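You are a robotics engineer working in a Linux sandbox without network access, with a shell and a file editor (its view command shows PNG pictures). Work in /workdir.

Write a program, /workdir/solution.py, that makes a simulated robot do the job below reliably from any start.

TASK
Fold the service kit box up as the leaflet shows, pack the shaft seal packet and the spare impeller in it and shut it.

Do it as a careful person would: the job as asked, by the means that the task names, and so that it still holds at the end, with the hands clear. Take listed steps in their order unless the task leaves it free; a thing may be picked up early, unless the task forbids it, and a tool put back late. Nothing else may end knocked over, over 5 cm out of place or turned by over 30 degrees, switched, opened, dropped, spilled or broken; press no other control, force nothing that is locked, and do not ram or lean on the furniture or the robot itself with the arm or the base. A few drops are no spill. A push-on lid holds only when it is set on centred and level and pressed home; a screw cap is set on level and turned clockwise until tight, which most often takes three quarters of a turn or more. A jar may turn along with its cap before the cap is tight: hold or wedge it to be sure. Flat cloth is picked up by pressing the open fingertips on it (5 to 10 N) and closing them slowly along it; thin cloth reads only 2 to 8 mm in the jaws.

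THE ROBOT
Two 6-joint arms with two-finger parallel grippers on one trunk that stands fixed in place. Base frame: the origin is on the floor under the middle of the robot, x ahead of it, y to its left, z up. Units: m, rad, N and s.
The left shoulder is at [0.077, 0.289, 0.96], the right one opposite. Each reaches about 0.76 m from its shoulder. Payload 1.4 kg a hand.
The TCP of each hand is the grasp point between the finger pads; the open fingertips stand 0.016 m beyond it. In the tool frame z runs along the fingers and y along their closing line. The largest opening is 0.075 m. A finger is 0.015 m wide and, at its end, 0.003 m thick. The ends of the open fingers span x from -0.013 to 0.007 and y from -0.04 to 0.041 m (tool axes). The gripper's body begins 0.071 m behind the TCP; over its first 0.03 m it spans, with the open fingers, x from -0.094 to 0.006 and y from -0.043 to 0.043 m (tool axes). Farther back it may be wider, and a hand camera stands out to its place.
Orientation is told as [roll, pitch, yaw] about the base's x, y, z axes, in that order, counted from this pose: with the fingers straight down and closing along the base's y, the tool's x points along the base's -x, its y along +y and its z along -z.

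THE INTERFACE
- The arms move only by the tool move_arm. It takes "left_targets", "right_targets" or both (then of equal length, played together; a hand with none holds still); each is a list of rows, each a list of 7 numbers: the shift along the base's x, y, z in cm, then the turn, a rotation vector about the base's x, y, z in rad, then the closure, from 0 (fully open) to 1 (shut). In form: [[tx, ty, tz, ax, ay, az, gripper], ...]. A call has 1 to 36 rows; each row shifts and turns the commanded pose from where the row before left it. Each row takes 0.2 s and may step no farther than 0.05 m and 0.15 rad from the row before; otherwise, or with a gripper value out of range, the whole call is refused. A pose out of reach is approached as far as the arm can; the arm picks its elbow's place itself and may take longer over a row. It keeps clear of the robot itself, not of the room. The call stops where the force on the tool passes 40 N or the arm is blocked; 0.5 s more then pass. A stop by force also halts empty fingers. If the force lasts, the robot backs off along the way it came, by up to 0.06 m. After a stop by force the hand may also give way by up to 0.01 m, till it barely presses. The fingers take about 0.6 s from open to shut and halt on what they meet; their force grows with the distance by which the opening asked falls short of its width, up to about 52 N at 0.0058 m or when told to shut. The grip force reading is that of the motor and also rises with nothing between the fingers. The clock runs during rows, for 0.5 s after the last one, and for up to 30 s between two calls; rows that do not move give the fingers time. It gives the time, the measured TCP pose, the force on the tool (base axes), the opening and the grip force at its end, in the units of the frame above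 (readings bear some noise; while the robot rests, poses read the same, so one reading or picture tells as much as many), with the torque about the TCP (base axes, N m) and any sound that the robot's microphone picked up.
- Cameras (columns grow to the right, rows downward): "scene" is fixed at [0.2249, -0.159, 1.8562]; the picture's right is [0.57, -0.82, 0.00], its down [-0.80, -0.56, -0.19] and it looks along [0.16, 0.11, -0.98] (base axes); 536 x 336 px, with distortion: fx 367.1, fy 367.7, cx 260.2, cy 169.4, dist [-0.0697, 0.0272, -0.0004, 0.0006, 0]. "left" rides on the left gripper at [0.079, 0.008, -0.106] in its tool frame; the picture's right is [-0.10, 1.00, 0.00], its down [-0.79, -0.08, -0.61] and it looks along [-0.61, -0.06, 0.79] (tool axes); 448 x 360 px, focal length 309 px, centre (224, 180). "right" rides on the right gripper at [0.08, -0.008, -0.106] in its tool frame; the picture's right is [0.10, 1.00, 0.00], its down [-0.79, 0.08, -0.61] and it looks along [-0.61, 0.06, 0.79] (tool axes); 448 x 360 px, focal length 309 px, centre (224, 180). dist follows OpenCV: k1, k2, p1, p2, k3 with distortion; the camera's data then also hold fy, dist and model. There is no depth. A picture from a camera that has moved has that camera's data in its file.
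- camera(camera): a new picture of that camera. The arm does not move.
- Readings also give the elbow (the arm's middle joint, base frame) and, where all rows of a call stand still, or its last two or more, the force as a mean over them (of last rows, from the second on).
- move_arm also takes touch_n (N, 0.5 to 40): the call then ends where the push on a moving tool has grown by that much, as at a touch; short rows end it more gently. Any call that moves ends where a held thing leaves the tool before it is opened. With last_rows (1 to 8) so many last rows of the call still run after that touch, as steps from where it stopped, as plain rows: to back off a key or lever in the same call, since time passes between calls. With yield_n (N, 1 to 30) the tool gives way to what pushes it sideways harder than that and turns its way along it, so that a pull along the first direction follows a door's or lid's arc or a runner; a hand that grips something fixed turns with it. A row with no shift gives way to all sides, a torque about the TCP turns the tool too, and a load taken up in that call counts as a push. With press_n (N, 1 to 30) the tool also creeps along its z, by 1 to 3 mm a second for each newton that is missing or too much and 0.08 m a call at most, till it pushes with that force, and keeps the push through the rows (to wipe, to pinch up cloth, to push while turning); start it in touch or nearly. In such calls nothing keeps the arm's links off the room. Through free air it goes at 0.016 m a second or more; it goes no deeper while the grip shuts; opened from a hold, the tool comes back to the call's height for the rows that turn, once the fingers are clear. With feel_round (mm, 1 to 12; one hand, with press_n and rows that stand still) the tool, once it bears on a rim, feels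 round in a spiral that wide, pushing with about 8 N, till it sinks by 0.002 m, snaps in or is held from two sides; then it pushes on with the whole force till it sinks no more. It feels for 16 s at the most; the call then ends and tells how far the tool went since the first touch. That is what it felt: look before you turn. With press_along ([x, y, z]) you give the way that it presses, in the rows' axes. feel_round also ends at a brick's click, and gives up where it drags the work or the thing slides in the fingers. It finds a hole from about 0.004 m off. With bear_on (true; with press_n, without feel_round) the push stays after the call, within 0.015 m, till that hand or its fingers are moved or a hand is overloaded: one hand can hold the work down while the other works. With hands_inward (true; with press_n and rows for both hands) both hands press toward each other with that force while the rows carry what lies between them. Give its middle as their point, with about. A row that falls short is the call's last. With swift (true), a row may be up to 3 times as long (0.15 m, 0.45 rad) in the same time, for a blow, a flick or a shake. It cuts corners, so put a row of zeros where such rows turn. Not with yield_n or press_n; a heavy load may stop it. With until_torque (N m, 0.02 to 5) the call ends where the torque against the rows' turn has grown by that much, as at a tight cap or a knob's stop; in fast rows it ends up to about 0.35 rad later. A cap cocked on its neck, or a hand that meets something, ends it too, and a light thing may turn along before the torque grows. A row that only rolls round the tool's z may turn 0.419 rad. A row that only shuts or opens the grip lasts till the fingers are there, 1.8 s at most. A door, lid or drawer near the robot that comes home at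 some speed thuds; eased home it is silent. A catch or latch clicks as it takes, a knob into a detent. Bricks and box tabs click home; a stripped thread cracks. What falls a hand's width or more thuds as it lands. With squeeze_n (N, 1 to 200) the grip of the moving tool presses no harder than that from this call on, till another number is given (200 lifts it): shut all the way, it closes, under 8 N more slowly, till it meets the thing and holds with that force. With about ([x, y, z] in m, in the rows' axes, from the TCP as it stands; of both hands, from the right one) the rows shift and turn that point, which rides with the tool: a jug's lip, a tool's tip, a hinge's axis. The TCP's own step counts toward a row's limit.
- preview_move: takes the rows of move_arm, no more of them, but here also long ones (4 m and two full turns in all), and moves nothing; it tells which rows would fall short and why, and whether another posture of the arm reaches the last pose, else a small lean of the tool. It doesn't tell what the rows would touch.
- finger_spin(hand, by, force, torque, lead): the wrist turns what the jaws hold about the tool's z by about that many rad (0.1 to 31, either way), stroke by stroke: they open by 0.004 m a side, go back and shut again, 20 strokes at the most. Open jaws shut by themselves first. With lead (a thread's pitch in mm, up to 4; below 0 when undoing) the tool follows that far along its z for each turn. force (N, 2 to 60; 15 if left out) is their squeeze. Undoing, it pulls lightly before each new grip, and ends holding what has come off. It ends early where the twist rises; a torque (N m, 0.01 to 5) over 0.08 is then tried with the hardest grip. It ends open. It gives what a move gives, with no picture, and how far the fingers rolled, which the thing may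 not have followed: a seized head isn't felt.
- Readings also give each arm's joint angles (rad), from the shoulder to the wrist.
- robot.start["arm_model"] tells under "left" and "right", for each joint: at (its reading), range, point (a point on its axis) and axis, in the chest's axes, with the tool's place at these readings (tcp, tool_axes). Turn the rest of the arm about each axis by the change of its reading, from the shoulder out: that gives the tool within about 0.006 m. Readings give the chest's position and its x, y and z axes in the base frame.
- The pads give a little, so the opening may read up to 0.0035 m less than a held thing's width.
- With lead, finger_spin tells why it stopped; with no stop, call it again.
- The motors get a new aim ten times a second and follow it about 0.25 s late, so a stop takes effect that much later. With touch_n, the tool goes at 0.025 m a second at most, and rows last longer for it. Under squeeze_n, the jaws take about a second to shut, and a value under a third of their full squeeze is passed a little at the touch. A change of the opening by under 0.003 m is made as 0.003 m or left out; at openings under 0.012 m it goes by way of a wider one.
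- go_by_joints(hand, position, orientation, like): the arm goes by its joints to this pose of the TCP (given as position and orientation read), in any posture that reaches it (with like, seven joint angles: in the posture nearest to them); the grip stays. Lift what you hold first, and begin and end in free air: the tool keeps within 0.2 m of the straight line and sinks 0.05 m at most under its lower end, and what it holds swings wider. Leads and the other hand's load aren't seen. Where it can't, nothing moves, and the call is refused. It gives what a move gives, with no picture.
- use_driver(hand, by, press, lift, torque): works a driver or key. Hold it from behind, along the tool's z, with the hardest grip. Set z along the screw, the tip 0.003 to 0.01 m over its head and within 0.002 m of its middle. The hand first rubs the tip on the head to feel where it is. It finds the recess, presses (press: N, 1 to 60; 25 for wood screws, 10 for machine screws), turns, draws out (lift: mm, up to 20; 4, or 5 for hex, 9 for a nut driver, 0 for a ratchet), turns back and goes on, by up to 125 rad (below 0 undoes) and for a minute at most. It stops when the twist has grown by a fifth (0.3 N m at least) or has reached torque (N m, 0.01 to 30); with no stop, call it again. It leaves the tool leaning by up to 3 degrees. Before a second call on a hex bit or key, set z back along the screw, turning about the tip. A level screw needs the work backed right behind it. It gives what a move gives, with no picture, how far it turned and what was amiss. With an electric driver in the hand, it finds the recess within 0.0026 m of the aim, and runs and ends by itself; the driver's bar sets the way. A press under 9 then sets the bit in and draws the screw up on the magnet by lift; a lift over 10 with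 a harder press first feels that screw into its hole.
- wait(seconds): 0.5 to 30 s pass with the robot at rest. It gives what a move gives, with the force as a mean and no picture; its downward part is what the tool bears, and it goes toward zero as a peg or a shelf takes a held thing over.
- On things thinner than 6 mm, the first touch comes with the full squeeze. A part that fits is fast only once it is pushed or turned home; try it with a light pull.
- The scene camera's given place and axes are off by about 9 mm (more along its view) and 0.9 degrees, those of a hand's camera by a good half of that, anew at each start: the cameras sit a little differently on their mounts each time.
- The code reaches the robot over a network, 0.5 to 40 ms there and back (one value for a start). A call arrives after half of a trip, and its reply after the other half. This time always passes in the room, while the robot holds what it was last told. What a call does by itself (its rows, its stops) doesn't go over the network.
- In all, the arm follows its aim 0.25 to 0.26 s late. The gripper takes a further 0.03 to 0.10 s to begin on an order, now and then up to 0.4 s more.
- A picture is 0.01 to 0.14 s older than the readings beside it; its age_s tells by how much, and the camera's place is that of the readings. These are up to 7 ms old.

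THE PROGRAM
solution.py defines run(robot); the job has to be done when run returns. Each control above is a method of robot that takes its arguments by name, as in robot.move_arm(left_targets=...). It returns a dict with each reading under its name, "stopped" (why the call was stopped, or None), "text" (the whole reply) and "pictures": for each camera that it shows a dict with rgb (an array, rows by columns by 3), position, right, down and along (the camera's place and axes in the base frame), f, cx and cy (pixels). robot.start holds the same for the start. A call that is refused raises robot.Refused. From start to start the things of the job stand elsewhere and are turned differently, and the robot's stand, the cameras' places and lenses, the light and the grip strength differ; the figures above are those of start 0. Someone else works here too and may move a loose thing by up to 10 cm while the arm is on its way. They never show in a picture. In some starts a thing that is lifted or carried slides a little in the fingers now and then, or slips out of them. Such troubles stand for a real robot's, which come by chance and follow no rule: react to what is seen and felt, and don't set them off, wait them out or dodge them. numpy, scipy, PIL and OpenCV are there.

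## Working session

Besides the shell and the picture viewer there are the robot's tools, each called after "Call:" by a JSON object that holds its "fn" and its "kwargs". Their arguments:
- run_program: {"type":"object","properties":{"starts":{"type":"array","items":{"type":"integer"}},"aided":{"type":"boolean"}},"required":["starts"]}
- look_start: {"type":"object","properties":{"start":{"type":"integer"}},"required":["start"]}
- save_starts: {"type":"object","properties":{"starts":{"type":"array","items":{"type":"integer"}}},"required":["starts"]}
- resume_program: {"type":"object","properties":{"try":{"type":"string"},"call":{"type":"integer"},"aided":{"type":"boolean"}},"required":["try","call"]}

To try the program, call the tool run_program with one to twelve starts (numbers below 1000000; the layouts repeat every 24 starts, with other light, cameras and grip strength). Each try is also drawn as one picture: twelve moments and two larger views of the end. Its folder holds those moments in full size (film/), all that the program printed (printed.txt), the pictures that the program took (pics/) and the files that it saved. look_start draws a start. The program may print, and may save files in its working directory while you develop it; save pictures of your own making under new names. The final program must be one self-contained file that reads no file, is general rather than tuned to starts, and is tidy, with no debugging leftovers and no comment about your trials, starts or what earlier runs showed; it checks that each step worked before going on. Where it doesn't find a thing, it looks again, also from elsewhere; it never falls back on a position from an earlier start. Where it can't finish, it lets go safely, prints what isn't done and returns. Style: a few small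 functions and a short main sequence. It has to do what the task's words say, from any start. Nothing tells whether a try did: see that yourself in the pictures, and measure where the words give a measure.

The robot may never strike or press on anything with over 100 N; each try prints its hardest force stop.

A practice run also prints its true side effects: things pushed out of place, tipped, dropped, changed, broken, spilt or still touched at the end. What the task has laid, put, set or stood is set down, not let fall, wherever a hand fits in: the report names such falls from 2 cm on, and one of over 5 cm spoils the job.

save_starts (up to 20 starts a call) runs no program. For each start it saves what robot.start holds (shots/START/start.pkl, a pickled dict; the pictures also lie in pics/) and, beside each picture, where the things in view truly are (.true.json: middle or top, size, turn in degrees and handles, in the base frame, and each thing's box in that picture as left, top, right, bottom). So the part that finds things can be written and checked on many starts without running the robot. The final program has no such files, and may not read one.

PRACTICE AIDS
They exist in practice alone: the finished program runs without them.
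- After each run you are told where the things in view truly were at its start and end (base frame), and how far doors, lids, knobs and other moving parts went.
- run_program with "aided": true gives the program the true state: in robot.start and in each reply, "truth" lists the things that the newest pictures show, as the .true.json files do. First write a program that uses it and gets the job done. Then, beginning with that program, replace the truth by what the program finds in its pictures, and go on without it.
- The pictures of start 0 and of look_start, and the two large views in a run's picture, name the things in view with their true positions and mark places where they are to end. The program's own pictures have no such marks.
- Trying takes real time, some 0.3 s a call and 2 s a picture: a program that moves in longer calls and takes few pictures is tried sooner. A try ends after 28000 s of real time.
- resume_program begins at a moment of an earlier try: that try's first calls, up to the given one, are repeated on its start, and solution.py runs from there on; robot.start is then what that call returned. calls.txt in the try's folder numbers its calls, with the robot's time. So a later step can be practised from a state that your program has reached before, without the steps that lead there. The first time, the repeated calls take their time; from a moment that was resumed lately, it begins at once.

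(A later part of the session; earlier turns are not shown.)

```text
start 2019: the program ran to its end; ended at 1230 s after 600 calls; force stops 0; side effects: none; picture: runs/133_start2019/film.png
truly, at the start (base frame, m): service kit box middle [0.377, 0.13, 0.741], turned 60.0 degrees; shaft seal packet middle [0.538, -0.136, 0.749], turned -14.0 degrees; service kit box inside top [0.376, 0.13, 0.743], turned 60.0 degrees; spare impeller middle [0.641, -0.002, 0.748], turned -165.0 degrees; service kit box back wall middle [0.287, 0.181, 0.741], turned to -0.0 degrees (shut 90.0, open 0.0); service kit box right side middle [0.433, 0.228, 0.741], turned to -0.0 degrees (shut 90.0, open 0.0); service kit box right back ear middle [0.344, 0.278, 0.741], turned to 0.0 degrees (shut 90.0, open 0.0); service kit box left side middle [0.321, 0.031, 0.741], turned to -0.0 degrees (shut 90.0, open 0.0); service kit box front wall middle [0.467, 0.079, 0.741], turned to -0.0 degrees (shut 90.0, open 0.0); service kit box left back ear middle [0.232, 0.082, 0.741], turned to 0.0 degrees (shut 90.0, open 0.0); service kit box lid middle [0.202, 0.229, 0.741], turned to 0.0 degrees (shut 90.0, open 0.0); service kit box right front ear middle [0.522, 0.177, 0.741], turned to -0.0 degrees (shut 90.0, open 0.0); service kit box wall top middle [0.493, 0.064, 0.741], turned to -0.0 degrees (shut 90.0, open 0.0); service kit box right lid wing middle [0.25, 0.319, 0.741], turned to 0.0 degrees (shut 90.0, open 0.0); service kit box left front ear middle [0.411, -0.019, 0.741], turned to -0.0 degrees (shut 90.0, open 0.0); service kit box inner wall middle [0.519, 0.05, 0.741], turned to -0.0 degrees (shut 90.0, open 0.0)
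truly, at the end (base frame, m): service kit box middle [0.448, -0.005, 0.741], turned 8.0 degrees; shaft seal packet middle [0.479, 0.002, 0.752], turned 7.0 degrees; service kit box inside top [0.447, -0.004, 0.743], turned 8.0 degrees; spare impeller middle [0.408, -0.01, 0.751], turned 164.0 degrees; service kit box left front ear middle [0.4, -0.086, 0.769], turned to 89.9 degrees (shut 90.0, open 0.0); service kit box wall top middle [0.457, -0.078, 0.795], turned to 84.1 degrees (shut 90.0, open 0.0); service kit box lid flap middle [0.424, 0.166, 0.892], turned to 75.9 degrees (shut 90.0, open 0.0); service kit box front wall middle [0.458, -0.082, 0.768], turned to 89.5 degrees (shut 90.0, open 0.0); service kit box inner wall middle [0.457, -0.075, 0.769], turned to 95.1 degrees (shut 90.0, open 0.0); service kit box left lid wing middle [0.345, 0.125, 0.825], turned to 83.9 degrees (shut 90.0, open 0.0); service kit box left side middle [0.361, -0.017, 0.768], turned to 88.8 degrees (shut 90.0, open 0.0); service kit box lid middle [0.426, 0.153, 0.813], turned to 56.8 degrees (shut 90.0, open 0.0); leaflet middle [0.589, 0.451, 0.873], turned -30.0 degrees; service kit box right lid wing middle [0.507, 0.147, 0.825], turned to 96.9 degrees (shut 90.0, open 0.0); service kit box left back ear middle [0.38, 0.061, 0.769], turned to 87.6 degrees (shut 90.0, open 0.0); service kit box right side middle [0.534, 0.006, 0.768], turned to 89.0 degrees (shut 90.0, open 0.0)
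truly, parts that move: service kit box back wall turns from 90 (shut) to 0 (open) degrees: -0 at the start, -6.3 to 48.8 on the way, 7.9 at the end; service kit box right side turns from 90 (shut) to 0 (open) degrees: -0 at the start, -0 to 156.4 on the way, 89 at the end; service kit box right back ear turns from 90 (shut) to 0 (open) degrees: 0 at the start, -63.2 to 147.9 on the way, 88 at the end; service kit box left side turns from 90 (shut) to 0 (open) degrees: -0 at the start, -0 to 158 on the way, 88.8 at the end; service kit box front wall turns from 90 (shut) to 0 (open) degrees: -0 at the start, -0 to 90.5 on the way, 89.5 at the end; service kit box left back ear turns from 90 (shut) to 0 (open) degrees: 0 at the start, -68.6 to 147.3 on the way, 87.6 at the end; service kit box lid turns from 90 (shut) to 0 (open) degrees: 0 at the start, -0.5 to 102.1 on the way, 56.8 at the end; service kit box right front ear turns from 90 (shut) to 0 (open) degrees: -0 at the start, -63.2 to 147.5 on the way, 89.6 at the end
Not done, as the box's outline is not to be seen: shut the lid

start 2020: the program ran to its end; ended at 1195 s after 564 calls; force stops 0; side effects: none; picture: runs/133_start2020/film.png
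truly, at the start (base frame, m): service kit box middle [0.439, 0.086, 0.741], turned 70.0 degrees; shaft seal packet middle [0.528, -0.173, 0.749], turned 122.0 degrees; service kit box inside top [0.437, 0.086, 0.743], turned 70.0 degrees; spare impeller middle [0.729, -0.173, 0.748], turned -75.0 degrees; service kit box right lid wing middle [0.281, 0.252, 0.741], turned to 0.0 degrees (shut 90.0, open 0.0); service kit box right back ear middle [0.381, 0.227, 0.741], turned to 0.0 degrees (shut 90.0, open 0.0); service kit box lid flap middle [0.162, 0.186, 0.741], turned to -0.0 degrees (shut 90.0, open 0.0); service kit box lid middle [0.25, 0.154, 0.741], turned to -0.0 degrees (shut 90.0, open 0.0); service kit box right side middle [0.477, 0.192, 0.741], turned to -0.0 degrees (shut 90.0, open 0.0); leaflet middle [0.651, 0.378, 0.873], turned -28.0 degrees; service kit box back wall middle [0.342, 0.121, 0.741], turned to -0.0 degrees (shut 90.0, open 0.0)
truly, at the end (base frame, m): service kit box middle [0.415, 0.038, 0.741], turned 10.0 degrees; shaft seal packet middle [0.445, 0.048, 0.752], turned -171.0 degrees; service kit box inside top [0.415, 0.04, 0.743], turned 10.0 degrees; spare impeller middle [0.375, 0.033, 0.751], turned -77.0 degrees; service kit box wall top middle [0.428, -0.035, 0.795], turned to 86.5 degrees (shut 90.0, open 0.0); service kit box front wall middle [0.428, -0.038, 0.768], turned to 89.5 degrees (shut 90.0, open 0.0); service kit box inner wall middle [0.427, -0.031, 0.769], turned to 92.7 degrees (shut 90.0, open 0.0); service kit box lid flap middle [0.426, -0.026, 0.772], turned to 87.3 degrees (shut 90.0, open 0.0); service kit box left back ear middle [0.346, 0.1, 0.768], turned to 89.5 degrees (shut 90.0,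 open 0.0); service kit box back wall middle [0.402, 0.114, 0.768], turned to 87.6 degrees (shut 90.0, open 0.0); service kit box left side middle [0.33, 0.023, 0.768], turned to 90.4 degrees (shut 90.0, open 0.0); service kit box left lid wing middle [0.334, 0.028, 0.774], turned to 90.0 degrees (shut 90.0, open 0.0); service kit box right front ear middle [0.484, -0.025, 0.768], turned to 89.6 degrees (shut 90.0, open 0.0); service kit box right back ear middle [0.459, 0.12, 0.768], turned to 89.5 degrees (shut 90.0, open 0.0); service kit box lid middle [0.414, 0.045, 0.794], turned to 92.4 degrees (shut 90.0, open 0.0); leaflet middle [0.651, 0.378, 0.873], turned -28.0 degrees
truly, parts that move: service kit box right lid wing turns from 90 (shut) to 0 (open) degrees: 0 at the start, 0 to 165.8 on the way, 95.1 at the end; service kit box right back ear turns from 90 (shut) to 0 (open) degrees: 0 at the start, -70.5 to 146.9 on the way, 89.5 at the end; service kit box lid flap turns from 90 (shut) to 0 (open) degrees: -0 at the start, -0 to 132.9 on the way, 87.3 at the end; service kit box lid turns from 90 (shut) to 0 (open) degrees: -0 at the start, -0.4 to 92.4 on the way, 92.4 at the end; service kit box right side turns from 90 (shut) to 0 (open) degrees: -0 at the start, -0 to 158.6 on the way, 89.5 at the end; service kit box back wall turns from 90 (shut) to 0 (open) degrees: -0 at the start, -1.1 to 90.5 on the way, 87.6 at the end; service kit box left lid wing turns from 90 (shut) to 0 (open) degrees: 0 at the start, 0 to 156.8 on the way, 90 at the end; service kit box left side turns from 90 (shut) to 0 (open) degrees: -0 at the start, -0 to 152.3 on the way, 90.4 at the end

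start 2021: the program ran to its end; ended at 1173 s after 577 calls; force stops 0; side effects: none; picture: runs/133_start2021/film.png
truly, at the start (base frame, m): service kit box middle [0.399, 0.084, 0.741], turned 22.0 degrees; shaft seal packet middle [0.713, 0.063, 0.749], turned -166.0 degrees; service kit box inside top [0.398, 0.086, 0.743], turned 22.0 degrees; spare impeller middle [0.543, -0.14, 0.748], turned 6.0 degrees; service kit box back wall middle [0.36, 0.18, 0.741], turned to -0.0 degrees (shut 90.0, open 0.0); service kit box lid middle [0.323, 0.271, 0.741], turned to 0.0 degrees (shut 90.0, open 0.0); service kit box right back ear middle [0.465, 0.222, 0.741], turned to 0.0 degrees (shut 90.0, open 0.0); service kit box right lid wing middle [0.417, 0.312, 0.741], turned to 0.0 degrees (shut 90.0, open 0.0); service kit box left back ear middle [0.256, 0.137, 0.741], turned to 0.0 degrees (shut 90.0, open 0.0); service kit box left lid wing middle [0.227, 0.235, 0.741], turned to 0.0 degrees (shut 90.0, open 0.0); service kit box right side middle [0.504, 0.127, 0.741], turned to -0.0 degrees (shut 90.0, open 0.0); service kit box lid flap middle [0.288, 0.357, 0.741], turned to 0.0 degrees (shut 90.0, open 0.0); service kit box left side middle [0.294, 0.042, 0.741], turned to -0.0 degrees (shut 90.0, open 0.0); leaflet middle [0.541, 0.438, 0.873], turned -33.0 degrees; service kit box front wall middle [0.438, -0.011, 0.741], turned to -0.0 degrees (shut 90.0, open 0.0); service kit box right front ear middle [0.542, 0.032, 0.741], turned to -0.0 degrees (shut 90.0, open 0.0)
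truly, at the end (base frame, m): service kit box middle [0.414, 0.03, 0.741], turned 10.0 degrees; shaft seal packet middle [0.444, 0.035, 0.752], turned -172.0 degrees; service kit box inside top [0.414, 0.031, 0.743], turned 10.0 degrees; spare impeller middle [0.372, 0.022, 0.751], turned -8.0 degrees; leaflet middle [0.541, 0.438, 0.873], turned -33.0 degrees; service kit box wall top middle [0.426, -0.043, 0.795], turned to 82.6 degrees (shut 90.0, open 0.0); service kit box front wall middle [0.427, -0.046, 0.768], turned to 89.5 degrees (shut 90.0, open 0.0); service kit box inner wall middle [0.426, -0.039, 0.769], turned to 96.6 degrees (shut 90.0, open 0.0); service kit box lid flap middle [0.425, -0.034, 0.776], turned to 88.4 degrees (shut 90.0, open 0.0); service kit box left back ear middle [0.345, 0.092, 0.768], turned to 89.5 degrees (shut 90.0, open 0.0); service kit box back wall middle [0.401, 0.106, 0.768], turned to 87.5 degrees (shut 90.0, open 0.0); service kit box left side middle [0.329, 0.015, 0.768], turned to 90.0 degrees (shut 90.0, open 0.0); service kit box right front ear middle [0.483, -0.033, 0.768], turned to 89.6 degrees (shut 90.0, open 0.0); service kit box right back ear middle [0.458, 0.112, 0.768], turned to 89.5 degrees (shut 90.0, open 0.0); service kit box lid middle [0.413, 0.037, 0.796], turned to 91.2 degrees (shut 90.0, open 0.0)
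truly, parts that move: service kit box back wall turns from 90 (shut) to 0 (open) degrees: -0 at the start, -2.5 to 90.5 on the way, 87.5 at the end; service kit box lid turns from 90 (shut) to 0 (open) degrees: 0 at the start, -0.6 to 92.2 on the way, 91.2 at the end; service kit box right back ear turns from 90 (shut) to 0 (open) degrees: 0 at the start, -38.9 to 147.4 on the way, 89.5 at the end; service kit box right lid wing turns from 90 (shut) to 0 (open) degrees: 0 at the start, 0 to 162.5 on the way, 93.6 at the end; service kit box left back ear turns from 90 (shut) to 0 (open) degrees: 0 at the start, -43.6 to 147.3 on the way, 89.5 at the end; service kit box left lid wing turns from 90 (shut) to 0 (open) degrees: 0 at the start, 0 to 157.9 on the way, 90.9 at the end; service kit box right side turns from 90 (shut) to 0 (open) degrees: -0 at the start, -0 to 149.5 on the way, 89.6 at the end; service kit box lid flap turns from 90 (shut) to 0 (open) degrees: 0 at the start, 0 to 138.8 on the way, 88.4 at the end

start 2022: the program ran to its end; ended at 1240 s after 600 calls; force stops 0; side effects: none; picture: runs/133_start2022/film.png
truly, at the start (base frame, m): service kit box middle [0.407, 0.17, 0.741], turned 81.0 degrees; shaft seal packet middle [0.667, 0.104, 0.749], turned -34.0 degrees; service kit box inside top [0.405, 0.17, 0.743], turned 81.0 degrees; spare impeller middle [0.67, -0.059, 0.748], turned 103.0 degrees; service kit box back wall middle [0.305, 0.185, 0.741], turned to -0.0 degrees (shut 90.0, open 0.0); service kit box right back ear middle [0.323, 0.297, 0.741], turned to 0.0 degrees (shut 90.0, open 0.0); service kit box lid middle [0.208, 0.2, 0.741], turned to -0.0 degrees (shut 90.0, open 0.0); service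 kit box right lid wing middle [0.22, 0.302, 0.741], turned to 0.0 degrees (shut 90.0, open 0.0); service kit box right side middle [0.424, 0.281, 0.741], turned to -0.0 degrees (shut 90.0, open 0.0); service kit box left back ear middle [0.288, 0.074, 0.741], turned to 0.0 degrees (shut 90.0, open 0.0); service kit box left lid wing middle [0.189, 0.1, 0.741], turned to 0.0 degrees (shut 90.0, open 0.0); service kit box left side middle [0.39, 0.058, 0.741], turned to -0.0 degrees (shut 90.0, open 0.0); service kit box front wall middle [0.509, 0.154, 0.741], turned to -0.0 degrees (shut 90.0, open 0.0); service kit box right front ear middle [0.525, 0.266, 0.741], turned to -0.0 degrees (shut 90.0, open 0.0); service kit box wall top middle [0.538, 0.149, 0.741], turned to -0.0 degrees (shut 90.0, open 0.0); service kit box left front ear middle [0.491, 0.042, 0.741], turned to -0.0 degrees (shut 90.0, open 0.0)
truly, at the end (base frame, m): service kit box middle [0.427, 0.051, 0.741], turned 7.0 degrees; shaft seal packet middle [0.459, 0.055, 0.752], turned 6.0 degrees; service kit box inside top [0.427, 0.052, 0.743], turned 7.0 degrees; spare impeller middle [0.386, 0.044, 0.751], turned 87.0 degrees; service kit box wall top middle [0.437, -0.022, 0.795], turned to 81.1 degrees (shut 90.0, open 0.0); service kit box front wall middle [0.437, -0.025, 0.768], turned to 89.5 degrees (shut 90.0, open 0.0); service kit box left back ear middle [0.361, 0.116, 0.768], turned to 89.5 degrees (shut 90.0, open 0.0); service kit box inner wall middle [0.436, -0.018, 0.769], turned to 98.0 degrees (shut 90.0, open 0.0); service kit box lid flap middle [0.435, -0.014, 0.774], turned to 87.9 degrees (shut 90.0, open 0.0); service kit box right front ear middle [0.493, -0.015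, 0.768], turned to 89.6 degrees (shut 90.0, open 0.0); service kit box left side middle [0.342, 0.04, 0.768], turned to 90.7 degrees (shut 90.0, open 0.0); service kit box left lid wing middle [0.346, 0.044, 0.775], turned to 90.6 degrees (shut 90.0, open 0.0); service kit box right back ear middle [0.475, 0.131, 0.768], turned to 89.5 degrees (shut 90.0, open 0.0); service kit box lid middle [0.426, 0.058, 0.795], turned to 91.7 degrees (shut 90.0, open 0.0)
truly, parts that move: service kit box back wall turns from 90 (shut) to 0 (open) degrees: -0 at the start, -1.7 to 90.5 on the way, 87.6 at the end; service kit box right back ear turns from 90 (shut) to 0 (open) degrees: 0 at the start, -39.6 to 147 on the way, 89.5 at the end; service kit box lid turns from 90 (shut) to 0 (open) degrees: -0 at the start, -0.5 to 92.2 on the way, 91.7 at the end; service kit box right lid wing turns from 90 (shut) to 0 (open) degrees: 0 at the start, 0 to 166.3 on the way, 95.5 at the end; service kit box right side turns from 90 (shut) to 0 (open) degrees: -0 at the start, -0 to 149.7 on the way, 89.5 at the end; service kit box left back ear turns from 90 (shut) to 0 (open) degrees: 0 at the start, -42.1 to 148.1 on the way, 89.5 at the end; service kit box left lid wing turns from 90 (shut) to 0 (open) degrees: 0 at the start, 0 to 157.3 on the way, 90.6 at the end; service kit box left side turns from 90 (shut) to 0 (open) degrees: -0 at the start, -0.1 to 150.2 on the way, 90.7 at the end

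start 2023: the program ran to its end; ended at 2026 s after 999 calls; force stops 0; side effects: none; picture: runs/133_start2023/film.png
truly, at the start (base frame, m): service kit box middle [0.505, 0.152, 0.741], turned 30.0 degrees; shaft seal packet middle [0.485, -0.172, 0.749], turned 76.0 degrees; service kit box inside top [0.504, 0.154, 0.743], turned 30.0 degrees; spare impeller middle [0.357, -0.129, 0.748], turned -65.0 degrees; service kit box lid flap middle [0.358, 0.408, 0.741], turned to 0.0 degrees (shut 90.0, open 0.0); service kit box lid middle [0.405, 0.327, 0.741], turned to 0.0 degrees (shut 90.0, open 0.0); service kit box right lid wing middle [0.492, 0.381, 0.741], turned to 0.0 degrees (shut 90.0, open 0.0); service kit box left lid wing middle [0.314, 0.279, 0.741], turned to 0.0 degrees (shut 90.0, open 0.0); service kit box back wall middle [0.453, 0.242, 0.741], turned to -0.0 degrees (shut 90.0, open 0.0); service kit box right back ear middle [0.552, 0.297, 0.741], turned to 0.0 degrees (shut 90.0, open 0.0); service kit box left back ear middle [0.356, 0.185, 0.741], turned to 0.0 degrees (shut 90.0, open 0.0)
truly, at the end (base frame, m): service kit box middle [0.425, 0.046, 0.741], turned 9.0 degrees; shaft seal packet middle [0.449, 0.054, 0.752], turned 9.0 degrees; service kit box inside top [0.425, 0.047, 0.743], turned 9.0 degrees; spare impeller middle [0.385, 0.036, 0.751], turned -92.0 degrees; service kit box wall top middle [0.437, -0.027, 0.795], turned to 87.0 degrees (shut 90.0, open 0.0); service kit box front wall middle [0.437, -0.03, 0.768], turned to 89.5 degrees (shut 90.0, open 0.0); service kit box inner wall middle [0.436, -0.023, 0.769], turned to 92.2 degrees (shut 90.0, open 0.0); service kit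 box lid flap middle [0.435, -0.019, 0.773], turned to 87.4 degrees (shut 90.0, open 0.0); service kit box left back ear middle [0.358, 0.11, 0.768], turned to 89.5 degrees (shut 90.0, open 0.0); service kit box back wall middle [0.414, 0.122, 0.768], turned to 87.6 degrees (shut 90.0, open 0.0); service kit box right front ear middle [0.493, -0.018, 0.768], turned to 89.6 degrees (shut 90.0, open 0.0); service kit box left side middle [0.34, 0.033, 0.768], turned to 90.3 degrees (shut 90.0, open 0.0); service kit box left lid wing middle [0.344, 0.037, 0.774], turned to 90.3 degrees (shut 90.0, open 0.0); service kit box right back ear middle [0.471, 0.127, 0.768], turned to 89.5 degrees (shut 90.0, open 0.0); service kit box lid middle [0.424, 0.053, 0.794], turned to 92.3 degrees (shut 90.0, open 0.0)
truly, parts that move: service kit box lid flap turns from 90 (shut) to 0 (open) degrees: 0 at the start, 0 to 130.7 on the way, 87.4 at the end; service kit box lid turns from 90 (shut) to 0 (open) degrees: 0 at the start, -0.6 to 92.3 on the way, 92.3 at the end; service kit box right lid wing turns from 90 (shut) to 0 (open) degrees: 0 at the start, 0 to 170.8 on the way, 98.2 at the end; service kit box left lid wing turns from 90 (shut) to 0 (open) degrees: 0 at the start, 0 to 157.4 on the way, 90.3 at the end; service kit box back wall turns from 90 (shut) to 0 (open) degrees: -0 at the start, -2.6 to 90.5 on the way, 87.6 at the end; service kit box right back ear turns from 90 (shut) to 0 (open) degrees: 0 at the start, -58.6 to 148.1 on the way, 89.5 at the end; service kit box left back ear turns from 90 (shut) to 0 (open) degrees: 0 at the start, -48.2 to 146.9 on the way, 89.5 at the end; service kit box left side turns from 90 (shut) to 0 (open) degrees: -0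 at the start, -0 to 151.9 on the way, 90.3 at the end

start 2024: the program ran to its end; ended at 1391 s after 658 calls; force stops 0; side effects: none; picture: runs/133_start2024/film.png
truly, at the start (base frame, m): service kit box middle [0.388, 0.226, 0.741], turned 28.0 degrees; shaft seal packet middle [0.597, 0.011, 0.749], turned 83.0 degrees; service kit box inside top [0.387, 0.227, 0.743], turned 28.0 degrees; spare impeller middle [0.521, -0.056, 0.748], turned 74.0 degrees; service kit box left back ear middle [0.24, 0.263, 0.741], turned to 0.0 degrees (shut 90.0, open 0.0); service kit box left side middle [0.288, 0.172, 0.741], turned to -0.0 degrees (shut 90.0, open 0.0); service kit box back wall middle [0.34, 0.317, 0.741], turned to -0.0 degrees (shut 90.0, open 0.0); service kit box left lid wing middle [0.202, 0.358, 0.741], turned to 0.0 degrees (shut 90.0, open 0.0); service kit box lid middle [0.293, 0.403, 0.741], turned to 0.0 degrees (shut 90.0, open 0.0); service kit box left front ear middle [0.337, 0.082, 0.741], turned to -0.0 degrees (shut 90.0, open 0.0); service kit box front wall middle [0.437, 0.135, 0.741], turned to -0.0 degrees (shut 90.0, open 0.0); service kit box right back ear middle [0.44, 0.369, 0.741], turned to 0.0 degrees (shut 90.0, open 0.0); service kit box right side middle [0.488, 0.279, 0.741], turned to -0.0 degrees (shut 90.0, open 0.0); service kit box wall top middle [0.451, 0.108, 0.741], turned to -0.0 degrees (shut 90.0, open 0.0); service kit box right lid wing middle [0.382, 0.454, 0.741], turned to 0.0 degrees (shut 90.0, open 0.0); service kit box inner wall middle [0.465, 0.082, 0.741], turned to -0.0 degrees (shut 90.0, open 0.0)
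truly, at the end (base frame, m): service kit box middle [0.429, 0.053, 0.741], turned 10.0 degrees; shaft seal packet middle [0.459, 0.062, 0.752], turned 8.0 degrees; service kit box inside top [0.429, 0.054, 0.743], turned 10.0 degrees; spare impeller middle [0.386, 0.052, 0.751], turned 44.0 degrees; service kit box wall top middle [0.442, -0.02, 0.795], turned to 86.7 degrees (shut 90.0, open 0.0); service kit box front wall middle [0.442, -0.023, 0.768], turned to 89.5 degrees (shut 90.0, open 0.0); service kit box left back ear middle [0.36, 0.115, 0.768], turned to 89.5 degrees (shut 90.0, open 0.0); service kit box inner wall middle [0.441, -0.016, 0.769], turned to 92.5 degrees (shut 90.0, open 0.0); service kit box lid flap middle [0.44, -0.012, 0.772], turned to 87.1 degrees (shut 90.0, open 0.0); leaflet middle [0.593, 0.562, 0.873], turned -32.0 degrees; service kit box left side middle [0.344, 0.038, 0.768], turned to 90.0 degrees (shut 90.0, open 0.0); service kit box right front ear middle [0.498, -0.01, 0.768], turned to 89.6 degrees (shut 90.0, open 0.0); service kit box right back ear middle [0.473, 0.135, 0.768], turned to 89.5 degrees (shut 90.0, open 0.0); service kit box lid middle [0.428, 0.06, 0.794], turned to 92.6 degrees (shut 90.0, open 0.0)
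truly, parts that move: service kit box left back ear turns from 90 (shut) to 0 (open) degrees: 0 at the start, -55.8 to 147.3 on the way, 89.5 at the end; service kit box left side turns from 90 (shut) to 0 (open) degrees: -0 at the start, -0.1 to 154.1 on the way, 90 at the end; service kit box back wall turns from 90 (shut) to 0 (open) degrees: -0 at the start, -5.5 to 90.5 on the way, 87.6 at the end; service kit box left lid wing turns from 90 (shut) to 0 (open) degrees: 0 at the start, 0 to 162.5 on the way, 93.3 at the end; service kit box lid turns from 90 (shut) to 0 (open) degrees: 0 at the start, -0.5 to 92.7 on the way, 92.6 at the end; service kit box left front ear turns from 90 (shut) to 0 (open) degrees: -0 at the start, -55.9 to 148 on the way, 89.6 at the end; service kit box front wall turns from 90 (shut) to 0 (open) degrees: -0 at the start, -0 to 90.5 on the way, 89.5 at the end; service kit box right back ear turns from 90 (shut) to 0 (open) degrees: 0 at the start, -71.5 to 147.3 on the way, 89.5 at the end

start 2025: the program ran to its end; ended at 1158 s after 610 calls; force stops 0; side effects: none; picture: runs/133_start2025/film.png
truly, at the start (base frame, m): service kit box middle [0.285, 0.142, 0.741], turned 40.0 degrees; shaft seal packet middle [0.557, -0.002, 0.749], turned -164.0 degrees; service kit box inside top [0.284, 0.143, 0.743], turned 40.0 degrees; spare impeller middle [0.445, -0.078, 0.748], turned -162.0 degrees; service kit box left front ear middle [0.264, -0.009, 0.741], turned to -0.0 degrees (shut 90.0, open 0.0); service kit box inner wall middle [0.389, 0.017, 0.741], turned to -0.0 degrees (shut 90.0, open 0.0); service kit box wall top middle [0.37, 0.04, 0.741], turned to -0.0 degrees (shut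 90.0, open 0.0); service kit box front wall middle [0.351, 0.063, 0.741], turned to -0.0 degrees (shut 90.0, open 0.0); service kit box left side middle [0.198, 0.07, 0.741], turned to -0.0 degrees (shut 90.0, open 0.0); service kit box right side middle [0.372, 0.214, 0.741], turned to -0.0 degrees (shut 90.0, open 0.0); service kit box back wall middle [0.219, 0.221, 0.741], turned to -0.0 degrees (shut 90.0, open 0.0); service kit box right back ear middle [0.307, 0.293, 0.741], turned to 0.0 degrees (shut 90.0, open 0.0); service kit box right front ear middle [0.438, 0.135, 0.741], turned to -0.0 degrees (shut 90.0, open 0.0); service kit box left back ear middle [0.133, 0.149, 0.741], turned to 0.0 degrees (shut 90.0, open 0.0); service kit box lid middle [0.157, 0.297, 0.741], turned to 0.0 degrees (shut 90.0, open 0.0); service kit box right lid wing middle [0.233, 0.365, 0.741], turned to 0.0 degrees (shut 90.0, open 0.0)
truly, at the end (base frame, m): service kit box middle [0.392, 0.006, 0.741], turned 10.0 degrees; shaft seal packet middle [0.426, 0.016, 0.752], turned -170.0 degrees; service kit box inside top [0.392, 0.007, 0.743], turned 10.0 degrees; spare impeller middle [0.628, -0.105, 0.748], turned -162.0 degrees; service kit box lid flap middle [0.356, 0.219, 0.89], turned to 70.9 degrees (shut 90.0, open 0.0); service kit box left lid wing middle [0.284, 0.15, 0.84], turned to 88.0 degrees (shut 90.0, open 0.0); service kit box lid middle [0.364, 0.174, 0.823], turned to 0.2 degrees (shut 90.0, open 0.0); service kit box wall top middle [0.404, -0.067, 0.795], turned to 81.1 degrees (shut 90.0, open 0.0); service kit box right lid wing middle [0.443, 0.177, 0.84], turned to 99.1 degrees (shut 90.0, open 0.0); leaflet middle [0.555, 0.391, 0.873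], turned -41.0 degrees; service kit box front wall middle [0.405, -0.07, 0.768], turned to 89.5 degrees (shut 90.0, open 0.0); service kit box left side middle [0.307, -0.009, 0.768], turned to 89.6 degrees (shut 90.0, open 0.0); service kit box back wall middle [0.376, 0.101, 0.759], turned to 40.7 degrees (shut 90.0, open 0.0); service kit box left back ear middle [0.323, 0.07, 0.768], turned to 87.6 degrees (shut 90.0, open 0.0); service kit box right back ear middle [0.437, 0.089, 0.769], turned to 87.4 degrees (shut 90.0, open 0.0); service kit box right side middle [0.478, 0.02, 0.768], turned to 88.8 degrees (shut 90.0, open 0.0)
truly, parts that move: service kit box left front ear turns from 90 (shut) to 0 (open) degrees: -0 at the start, -46.3 to 148.1 on the way, 89.6 at the end; service kit box inner wall turns from 90 (shut) to 0 (open) degrees: -0 at the start, -0 to 110 on the way, 98 at the end; service kit box wall top turns from 90 (shut) to 0 (open) degrees: -0 at the start, -0.1 to 98.5 on the way, 81.1 at the end; service kit box front wall turns from 90 (shut) to 0 (open) degrees: -0 at the start, -0.1 to 90.5 on the way, 89.5 at the end; service kit box left side turns from 90 (shut) to 0 (open) degrees: -0 at the start, -0 to 151.3 on the way, 89.6 at the end; service kit box right side turns from 90 (shut) to 0 (open) degrees: -0 at the start, -0 to 154.2 on the way, 88.8 at the end; service kit box back wall turns from 90 (shut) to 0 (open) degrees: -0 at the start, -3.7 to 87.3 on the way, 40.7 at the end; service kit box right back ear turns from 90 (shut) to 0 (open) degrees: 0 at the start, -56.3 to 146.8 on the way, 87.4 at the end
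Not done, as the impeller is not in the box: pack the impeller; shut the lid

start 2026: the program ran to its end; ended at 1222 s after 600 calls; force stops 0; side effects: none; picture: runs/133_start2026/film.png
truly, at the start (base frame, m): service kit box middle [0.338, 0.235, 0.741], turned 23.0 degrees; shaft seal packet middle [0.645, 0.043, 0.749], turned 147.0 degrees; service kit box inside top [0.338, 0.237, 0.743], turned 23.0 degrees; spare impeller middle [0.451, -0.03, 0.748], turned 95.0 degrees; service kit box back wall middle [0.298, 0.33, 0.741], turned to -0.0 degrees (shut 90.0, open 0.0); service kit box left side middle [0.234, 0.191, 0.741], turned to -0.0 degrees (shut 90.0, open 0.0); service kit box left back ear middle [0.195, 0.286, 0.741], turned to 0.0 degrees (shut 90.0, open 0.0); service kit box front wall middle [0.379, 0.14, 0.741], turned to -0.0 degrees (shut 90.0, open 0.0); service kit box right side middle [0.443, 0.279, 0.741], turned to -0.0 degrees (shut 90.0, open 0.0); service kit box right back ear middle [0.403, 0.373, 0.741], turned to 0.0 degrees (shut 90.0, open 0.0); service kit box lid middle [0.26, 0.421, 0.741], turned to 0.0 degrees (shut 90.0, open 0.0); service kit box left front ear middle [0.274, 0.097, 0.741], turned to -0.0 degrees (shut 90.0, open 0.0); service kit box left lid wing middle [0.165, 0.384, 0.741], turned to 0.0 degrees (shut 90.0, open 0.0); service kit box wall top middle [0.39, 0.112, 0.741], turned to -0.0 degrees (shut 90.0, open 0.0); service kit box right front ear middle [0.482, 0.184, 0.741], turned to -0.0 degrees (shut 90.0, open 0.0); service kit box inner wall middle [0.402, 0.085, 0.741], turned to -0.0 degrees (shut 90.0, open 0.0)
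truly, at the end (base frame, m): service kit box middle [0.424, 0.05, 0.741], turned 10.0 degrees; shaft seal packet middle [0.454, 0.055, 0.752], turned -168.0 degrees; service kit box inside top [0.424, 0.051, 0.743], turned 10.0 degrees; spare impeller middle [0.393, 0.042, 0.751], turned 65.0 degrees; leaflet middle [0.549, 0.477, 0.873], turned -54.0 degrees; service kit box wall top middle [0.437, -0.023, 0.795], turned to 85.7 degrees (shut 90.0, open 0.0); service kit box front wall middle [0.438, -0.026, 0.768], turned to 89.5 degrees (shut 90.0, open 0.0); service kit box inner wall middle [0.436, -0.019, 0.769], turned to 93.5 degrees (shut 90.0, open 0.0); service kit box lid flap middle [0.436, -0.015, 0.773], turned to 87.5 degrees (shut 90.0, open 0.0); service kit box left back ear middle [0.355, 0.112, 0.768], turned to 89.5 degrees (shut 90.0, open 0.0); service kit box left side middle [0.339, 0.034, 0.768], turned to 89.8 degrees (shut 90.0, open 0.0); service kit box right front ear middle [0.493, -0.012, 0.768], turned to 89.6 degrees (shut 90.0, open 0.0); service kit box right back ear middle [0.467, 0.132, 0.768], turned to 89.5 degrees (shut 90.0, open 0.0); service kit box lid middle [0.423, 0.057, 0.795], turned to 92.2 degrees (shut 90.0, open 0.0)
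truly, parts that move: service kit box back wall turns from 90 (shut) to 0 (open) degrees: -0 at the start, -5.8 to 90.5 on the way, 87.6 at the end; service kit box left side turns from 90 (shut) to 0 (open) degrees: -0 at the start, -0.1 to 148 on the way, 89.8 at the end; service kit box left back ear turns from 90 (shut) to 0 (open) degrees: 0 at the start, -32.8 to 148 on the way, 89.5 at the end; service kit box front wall turns from 90 (shut) to 0 (open) degrees: -0 at the start, -0 to 90.5 on the way, 89.5 at the end; service kit box right side turns from 90 (shut) to 0 (open) degrees: -0 at the start, -0 to 158.3 on the way, 89.6 at the end; service kit box right back ear turns from 90 (shut) to 0 (open) degrees: 0 at the start, -69.5 to 146.6 on the way, 89.5 at the end; service kit box lid turns from 90 (shut) to 0 (open) degrees: 0 at the start, -0.6 to 93.1 on the way, 92.2 at the end; service kit box left front ear turns from 90 (shut) to 0 (open) degrees: -0 at the start, -32.9 to 148.8 on the way, 89.6 at the end

start 2027: the program ran to its end; ended at 1232 s after 610 calls; force stops 0; side effects: none; picture: runs/133_start2027/film.png
truly, at the start (base frame, m): service kit box middle [0.321, 0.095, 0.741], turned 35.0 degrees; shaft seal packet middle [0.615, -0.089, 0.749], turned -44.0 degrees; service kit box inside top [0.32, 0.096, 0.743], turned 35.0 degrees; spare impeller middle [0.589, -0.188, 0.748], turned -150.0 degrees; service kit box back wall middle [0.262, 0.179, 0.741], turned to -0.0 degrees (shut 90.0, open 0.0); service kit box right side middle [0.414, 0.16, 0.741], turned to -0.0 degrees (shut 90.0, open 0.0); service kit box right back ear middle [0.354, 0.244, 0.741], turned to 0.0 degrees (shut 90.0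, open 0.0); service kit box left side middle [0.229, 0.029, 0.741], turned to -0.0 degrees (shut 90.0, open 0.0); service kit box front wall middle [0.381, 0.01, 0.741], turned to -0.0 degrees (shut 90.0, open 0.0); service kit box left back ear middle [0.17, 0.113, 0.741], turned to 0.0 degrees (shut 90.0, open 0.0); service kit box wall top middle [0.398, -0.014, 0.741], turned to -0.0 degrees (shut 90.0, open 0.0); service kit box right front ear middle [0.472, 0.076, 0.741], turned to -0.0 degrees (shut 90.0, open 0.0); service kit box lid middle [0.205, 0.259, 0.741], turned to 0.0 degrees (shut 90.0, open 0.0); service kit box left front ear middle [0.288, -0.054, 0.741], turned to -0.0 degrees (shut 90.0, open 0.0); service kit box inner wall middle [0.415, -0.038, 0.741], turned to -0.0 degrees (shut 90.0, open 0.0); service kit box right lid wing middle [0.287, 0.321, 0.741], turned to 0.0 degrees (shut 90.0, open 0.0)
truly, at the end (base frame, m): service kit box middle [0.396, -0.019, 0.741], turned 20.0 degrees; shaft seal packet middle [0.424, -0.007, 0.752], turned 20.0 degrees; service kit box inside top [0.396, -0.017, 0.743], turned 20.0 degrees; spare impeller middle [0.354, -0.034, 0.751], turned -135.0 degrees; service kit box wall top middle [0.421, -0.088, 0.795], turned to 86.0 degrees (shut 90.0, open 0.0); service kit box front wall middle [0.422, -0.091, 0.768], turned to 89.5 degrees (shut 90.0, open 0.0); service kit box lid flap middle [0.418, -0.08, 0.774], turned to 88.0 degrees (shut 90.0, open 0.0); service kit box inner wall middle [0.42, -0.084, 0.769], turned to 93.2 degrees (shut 90.0, open 0.0); service kit box left side middle [0.315, -0.048, 0.768], turned to 89.5 degrees (shut 90.0, open 0.0); service kit box right front ear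 middle [0.475, -0.069, 0.768], turned to 89.6 degrees (shut 90.0, open 0.0); service kit box lid middle [0.394, -0.012, 0.795], turned to 91.6 degrees (shut 90.0, open 0.0); leaflet middle [0.592, 0.266, 0.873], turned -40.0 degrees; service kit box left back ear middle [0.317, 0.031, 0.768], turned to 89.5 degrees (shut 90.0, open 0.0); service kit box right back ear middle [0.425, 0.07, 0.768], turned to 89.5 degrees (shut 90.0, open 0.0); service kit box right lid wing middle [0.469, 0.011, 0.775], turned to 98.7 degrees (shut 90.0, open 0.0); service kit box right side middle [0.478, 0.01, 0.768], turned to 89.8 degrees (shut 90.0, open 0.0)
truly, parts that move: service kit box back wall turns from 90 (shut) to 0 (open) degrees: -0 at the start, -2 to 90.5 on the way, 87.6 at the end; service kit box right side turns from 90 (shut) to 0 (open) degrees: -0 at the start, -0 to 155.9 on the way, 89.8 at the end; service kit box right back ear turns from 90 (shut) to 0 (open) degrees: 0 at the start, -61.5 to 147 on the way, 89.5 at the end; service kit box left side turns from 90 (shut) to 0 (open) degrees: -0 at the start, -0 to 151 on the way, 89.5 at the end; service kit box front wall turns from 90 (shut) to 0 (open) degrees: -0 at the start, -0.1 to 90.5 on the way, 89.5 at the end; service kit box left back ear turns from 90 (shut) to 0 (open) degrees: 0 at the start, -44.9 to 147.8 on the way, 89.5 at the end; service kit box wall top turns from 90 (shut) to 0 (open) degrees: -0 at the start, -0.6 to 98.4 on the way, 86 at the end; service kit box right front ear turns from 90 (shut) to 0 (open) degrees: -0 at the start, -61.5 to 147.2 on the way, 89.6 at the end
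```

View /workdir/runs/133_start2019/film.png

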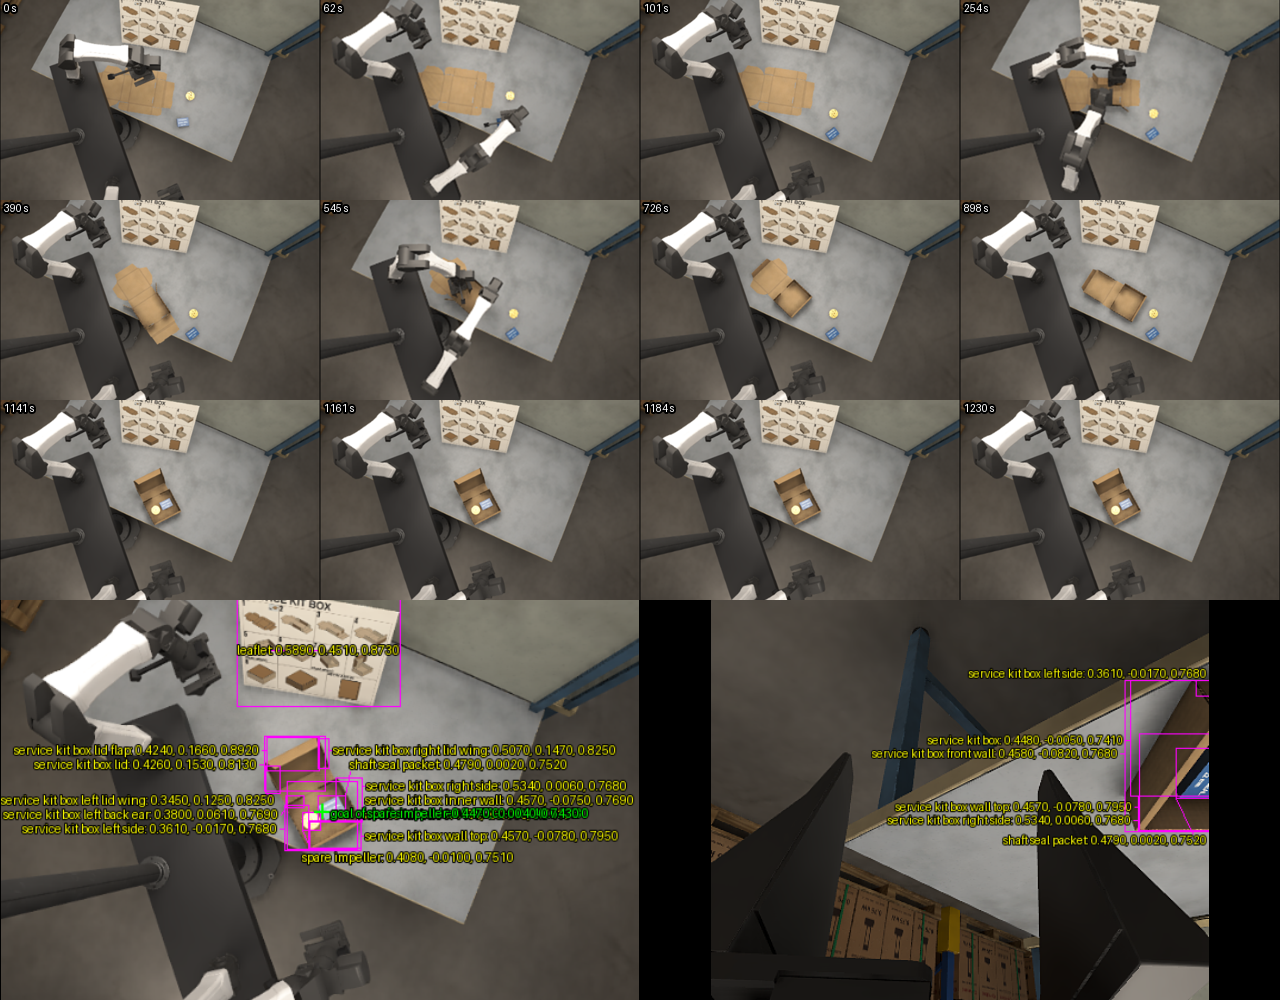

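```bash
cd /workdir/runs/133_start2019; ls; ls pics | wc -l; ls pics | grep png | tr '\n' ' '; head -c 600 calls.txt; wc calls.txt
```

```text
calls.txt
film
film.png
pics
printed.txt
solution.py
242
000_left.png 000_right.png 000_scene.png 003_scene.png 005_left.png 008_left.png 010_left.png 013_left.png 015_left.png 019_right.png 022_right.png 024_right.png 027_right.png 029_right.png 033_right.png 035_scene.png 036_scene.png 037_scene.png 038_scene.png 040_right.png 051_scene.png 052_scene.png 053_scene.png 054_scene.png 056_right.png 067_scene.png 068_scene.png 069_scene.png 070_scene.png 072_left.png 075_right.png 080_left.png 081_right.png 086_left.png 090_right.png 126_right.png 131_right.png 134_left.png 167_left.png 172_left.png 175_right.png 188_right.png 191_scene.png 192_scene.png 194_left.png 202_left.png 205_left.png 208_right.png 221_right.png 224_scene.png 225_scene.png 227_left.png 234_left.png 238_left.png 241_right.png 259_right.png 264_left.png 267_right.png 320_right.png 325_left.png 337_left.png 343_left.png 346_right.png 358_right.png 362_right.png 365_left.png 389_left.png 393_scene.png 394_scene.png 396_left.png 403_left.png 406_left.png 409_right.png 437_right.png 441_right.png 444_left.png 469_left.png 472_scene.png 473_scene.png 475_left.png 482_left.png 485_right.png 490_left.png 518_left.png 521_right.png 523_right.png 527_right.png 532_right.png 535_right.png 539_right.png 545_right.png 548_right.png 550_left.png 596_scene.png 597_scene.png 599_right.png 601_scene.png 603_right.png 605_scene.png 607_right.png 609_scene.png 611_right.png 613_scene.png 615_right.png 617_scene.png 619_right.png 621_right.png 623_right.png 625_scene.png 627_right.png 629_right.png 631_right.png 633_scene.png 635_right.png 637_right.png 639_right.png 641_scene.png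 643_right.png 645_left.png 647_left.png 649_left.png 1 2.6 s move_arm
2 4.1 s move_arm
3 4.2 s camera
4 7.4 s move_arm
5 7.4 s camera
6 10.2 s move_arm
7 10.2 s camera
8 13.0 s move_arm
9 13.0 s camera
10 19.5 s move_arm
11 19.6 s camera
12 22.3 s move_arm
13 22.3 s camera
14 28.9 s move_arm
15 32.5 s move_arm
16 32.5 s camera
17 36.1 s move_arm
18 36.1 s camera
19 38.9 s move_arm
20 38.9 s camera
21 43.2 s move_arm
22 43.2 s camera
23 45.8 s move_arm
24 45.8 s camera
25 51.8 s move_arm
26 53.6 s move_arm
27 53.6 s camera
28 55.6 s move_arm
29 55.6 s camera
30 56.0 s camera
31 56.2 s camera
32 56.7 s camera
33 59.6 s move_arm
34 59.6 s camera
35  600  2400 12313 calls.txt
```

```bash
cd /workdir/runs/133_start2019; cat > /workdir/dev/mont.py <<'E'
import sys,cv2,numpy as np,glob
run=sys.argv[1]; ims=[]
for n in sys.argv[2:]:
    f=glob.glob(f'/workdir/runs/{run}/pics/{int(n):03d}_*.png')[0]; im=cv2.resize(cv2.imread(f),(448,360)) if 'scene' not in f else cv2.resize(cv2.imread(f)[30:330,80:453],(448,360))
    cv2.putText(im,f.split('/')[-1][:-4],(5,20),0,0.6,(0,255,255),2); ims.append(im)
while len(ims)%3: ims.append(ims[0]*0)
cv2.imwrite('/workdir/dev/out/m.png',np.vstack([np.hstack(ims[i:i+3]) for i in range(0,len(ims),3)]))
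E
python /workdir/dev/mont.py 133_start2019 482 485 490 518 521 550; sed -n 425,500p calls.txt | awk '{printf "%s:%s%s ", $1,$2,($4=="move_arm"?"":"("$4")")}'; ls film
```

```text
425:897.4(camera) 426:897.9(camera) 427:902.1 428:902.1(camera) 429:903.9 430:907.8 431:908.5 432:911.6 433:913.1 434:915.9 435:915.9(camera) 436:919.5 437:923.5 438:923.5(camera) 439:925.4 440:929.2 441:930.3 442:932.3 443:932.3(camera) 444:934.1 445:939.2 446:947.0 447:949.1 448:953.4 449:958.1 450:959.5 451:960.8 452:962.1 453:963.5 454:964.8 455:966.1 456:967.4 457:968.8 458:970.1 459:971.4 460:972.4 461:973.5 462:974.4 463:975.3 464:981.9 465:988.7 466:990.6 467:995.2 468:997.9 469:997.9(camera) 470:1000.8 471:1003.2 472:1003.2(camera) 473:1004.6 474:1004.6(camera) 475:1007.4 476:1010.5 477:1016.1 478:1016.1(camera) 479:1018.5 480:1020.5 481:1023.4 482:1025.2 483:1025.2(camera) 484:1029.2 485:1032.1 486:1032.1(camera) 487:1034.5 488:1037.7 489:1042.1 490:1042.1(camera) 491:1043.9 492:1045.8 493:1049.0 494:1051.1 495:1051.2(camera) 496:1054.8 497:1057.6 498:1057.6(camera) 499:1059.4 500:1059.4(camera) 00_0s.png
01_62s.png
02_101s.png
03_254s.png
04_390s.png
05_545s.png
06_726s.png
07_898s.png
08_1141s.png
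09_1161s.png
10_1184s.png
11_1230s.png
```

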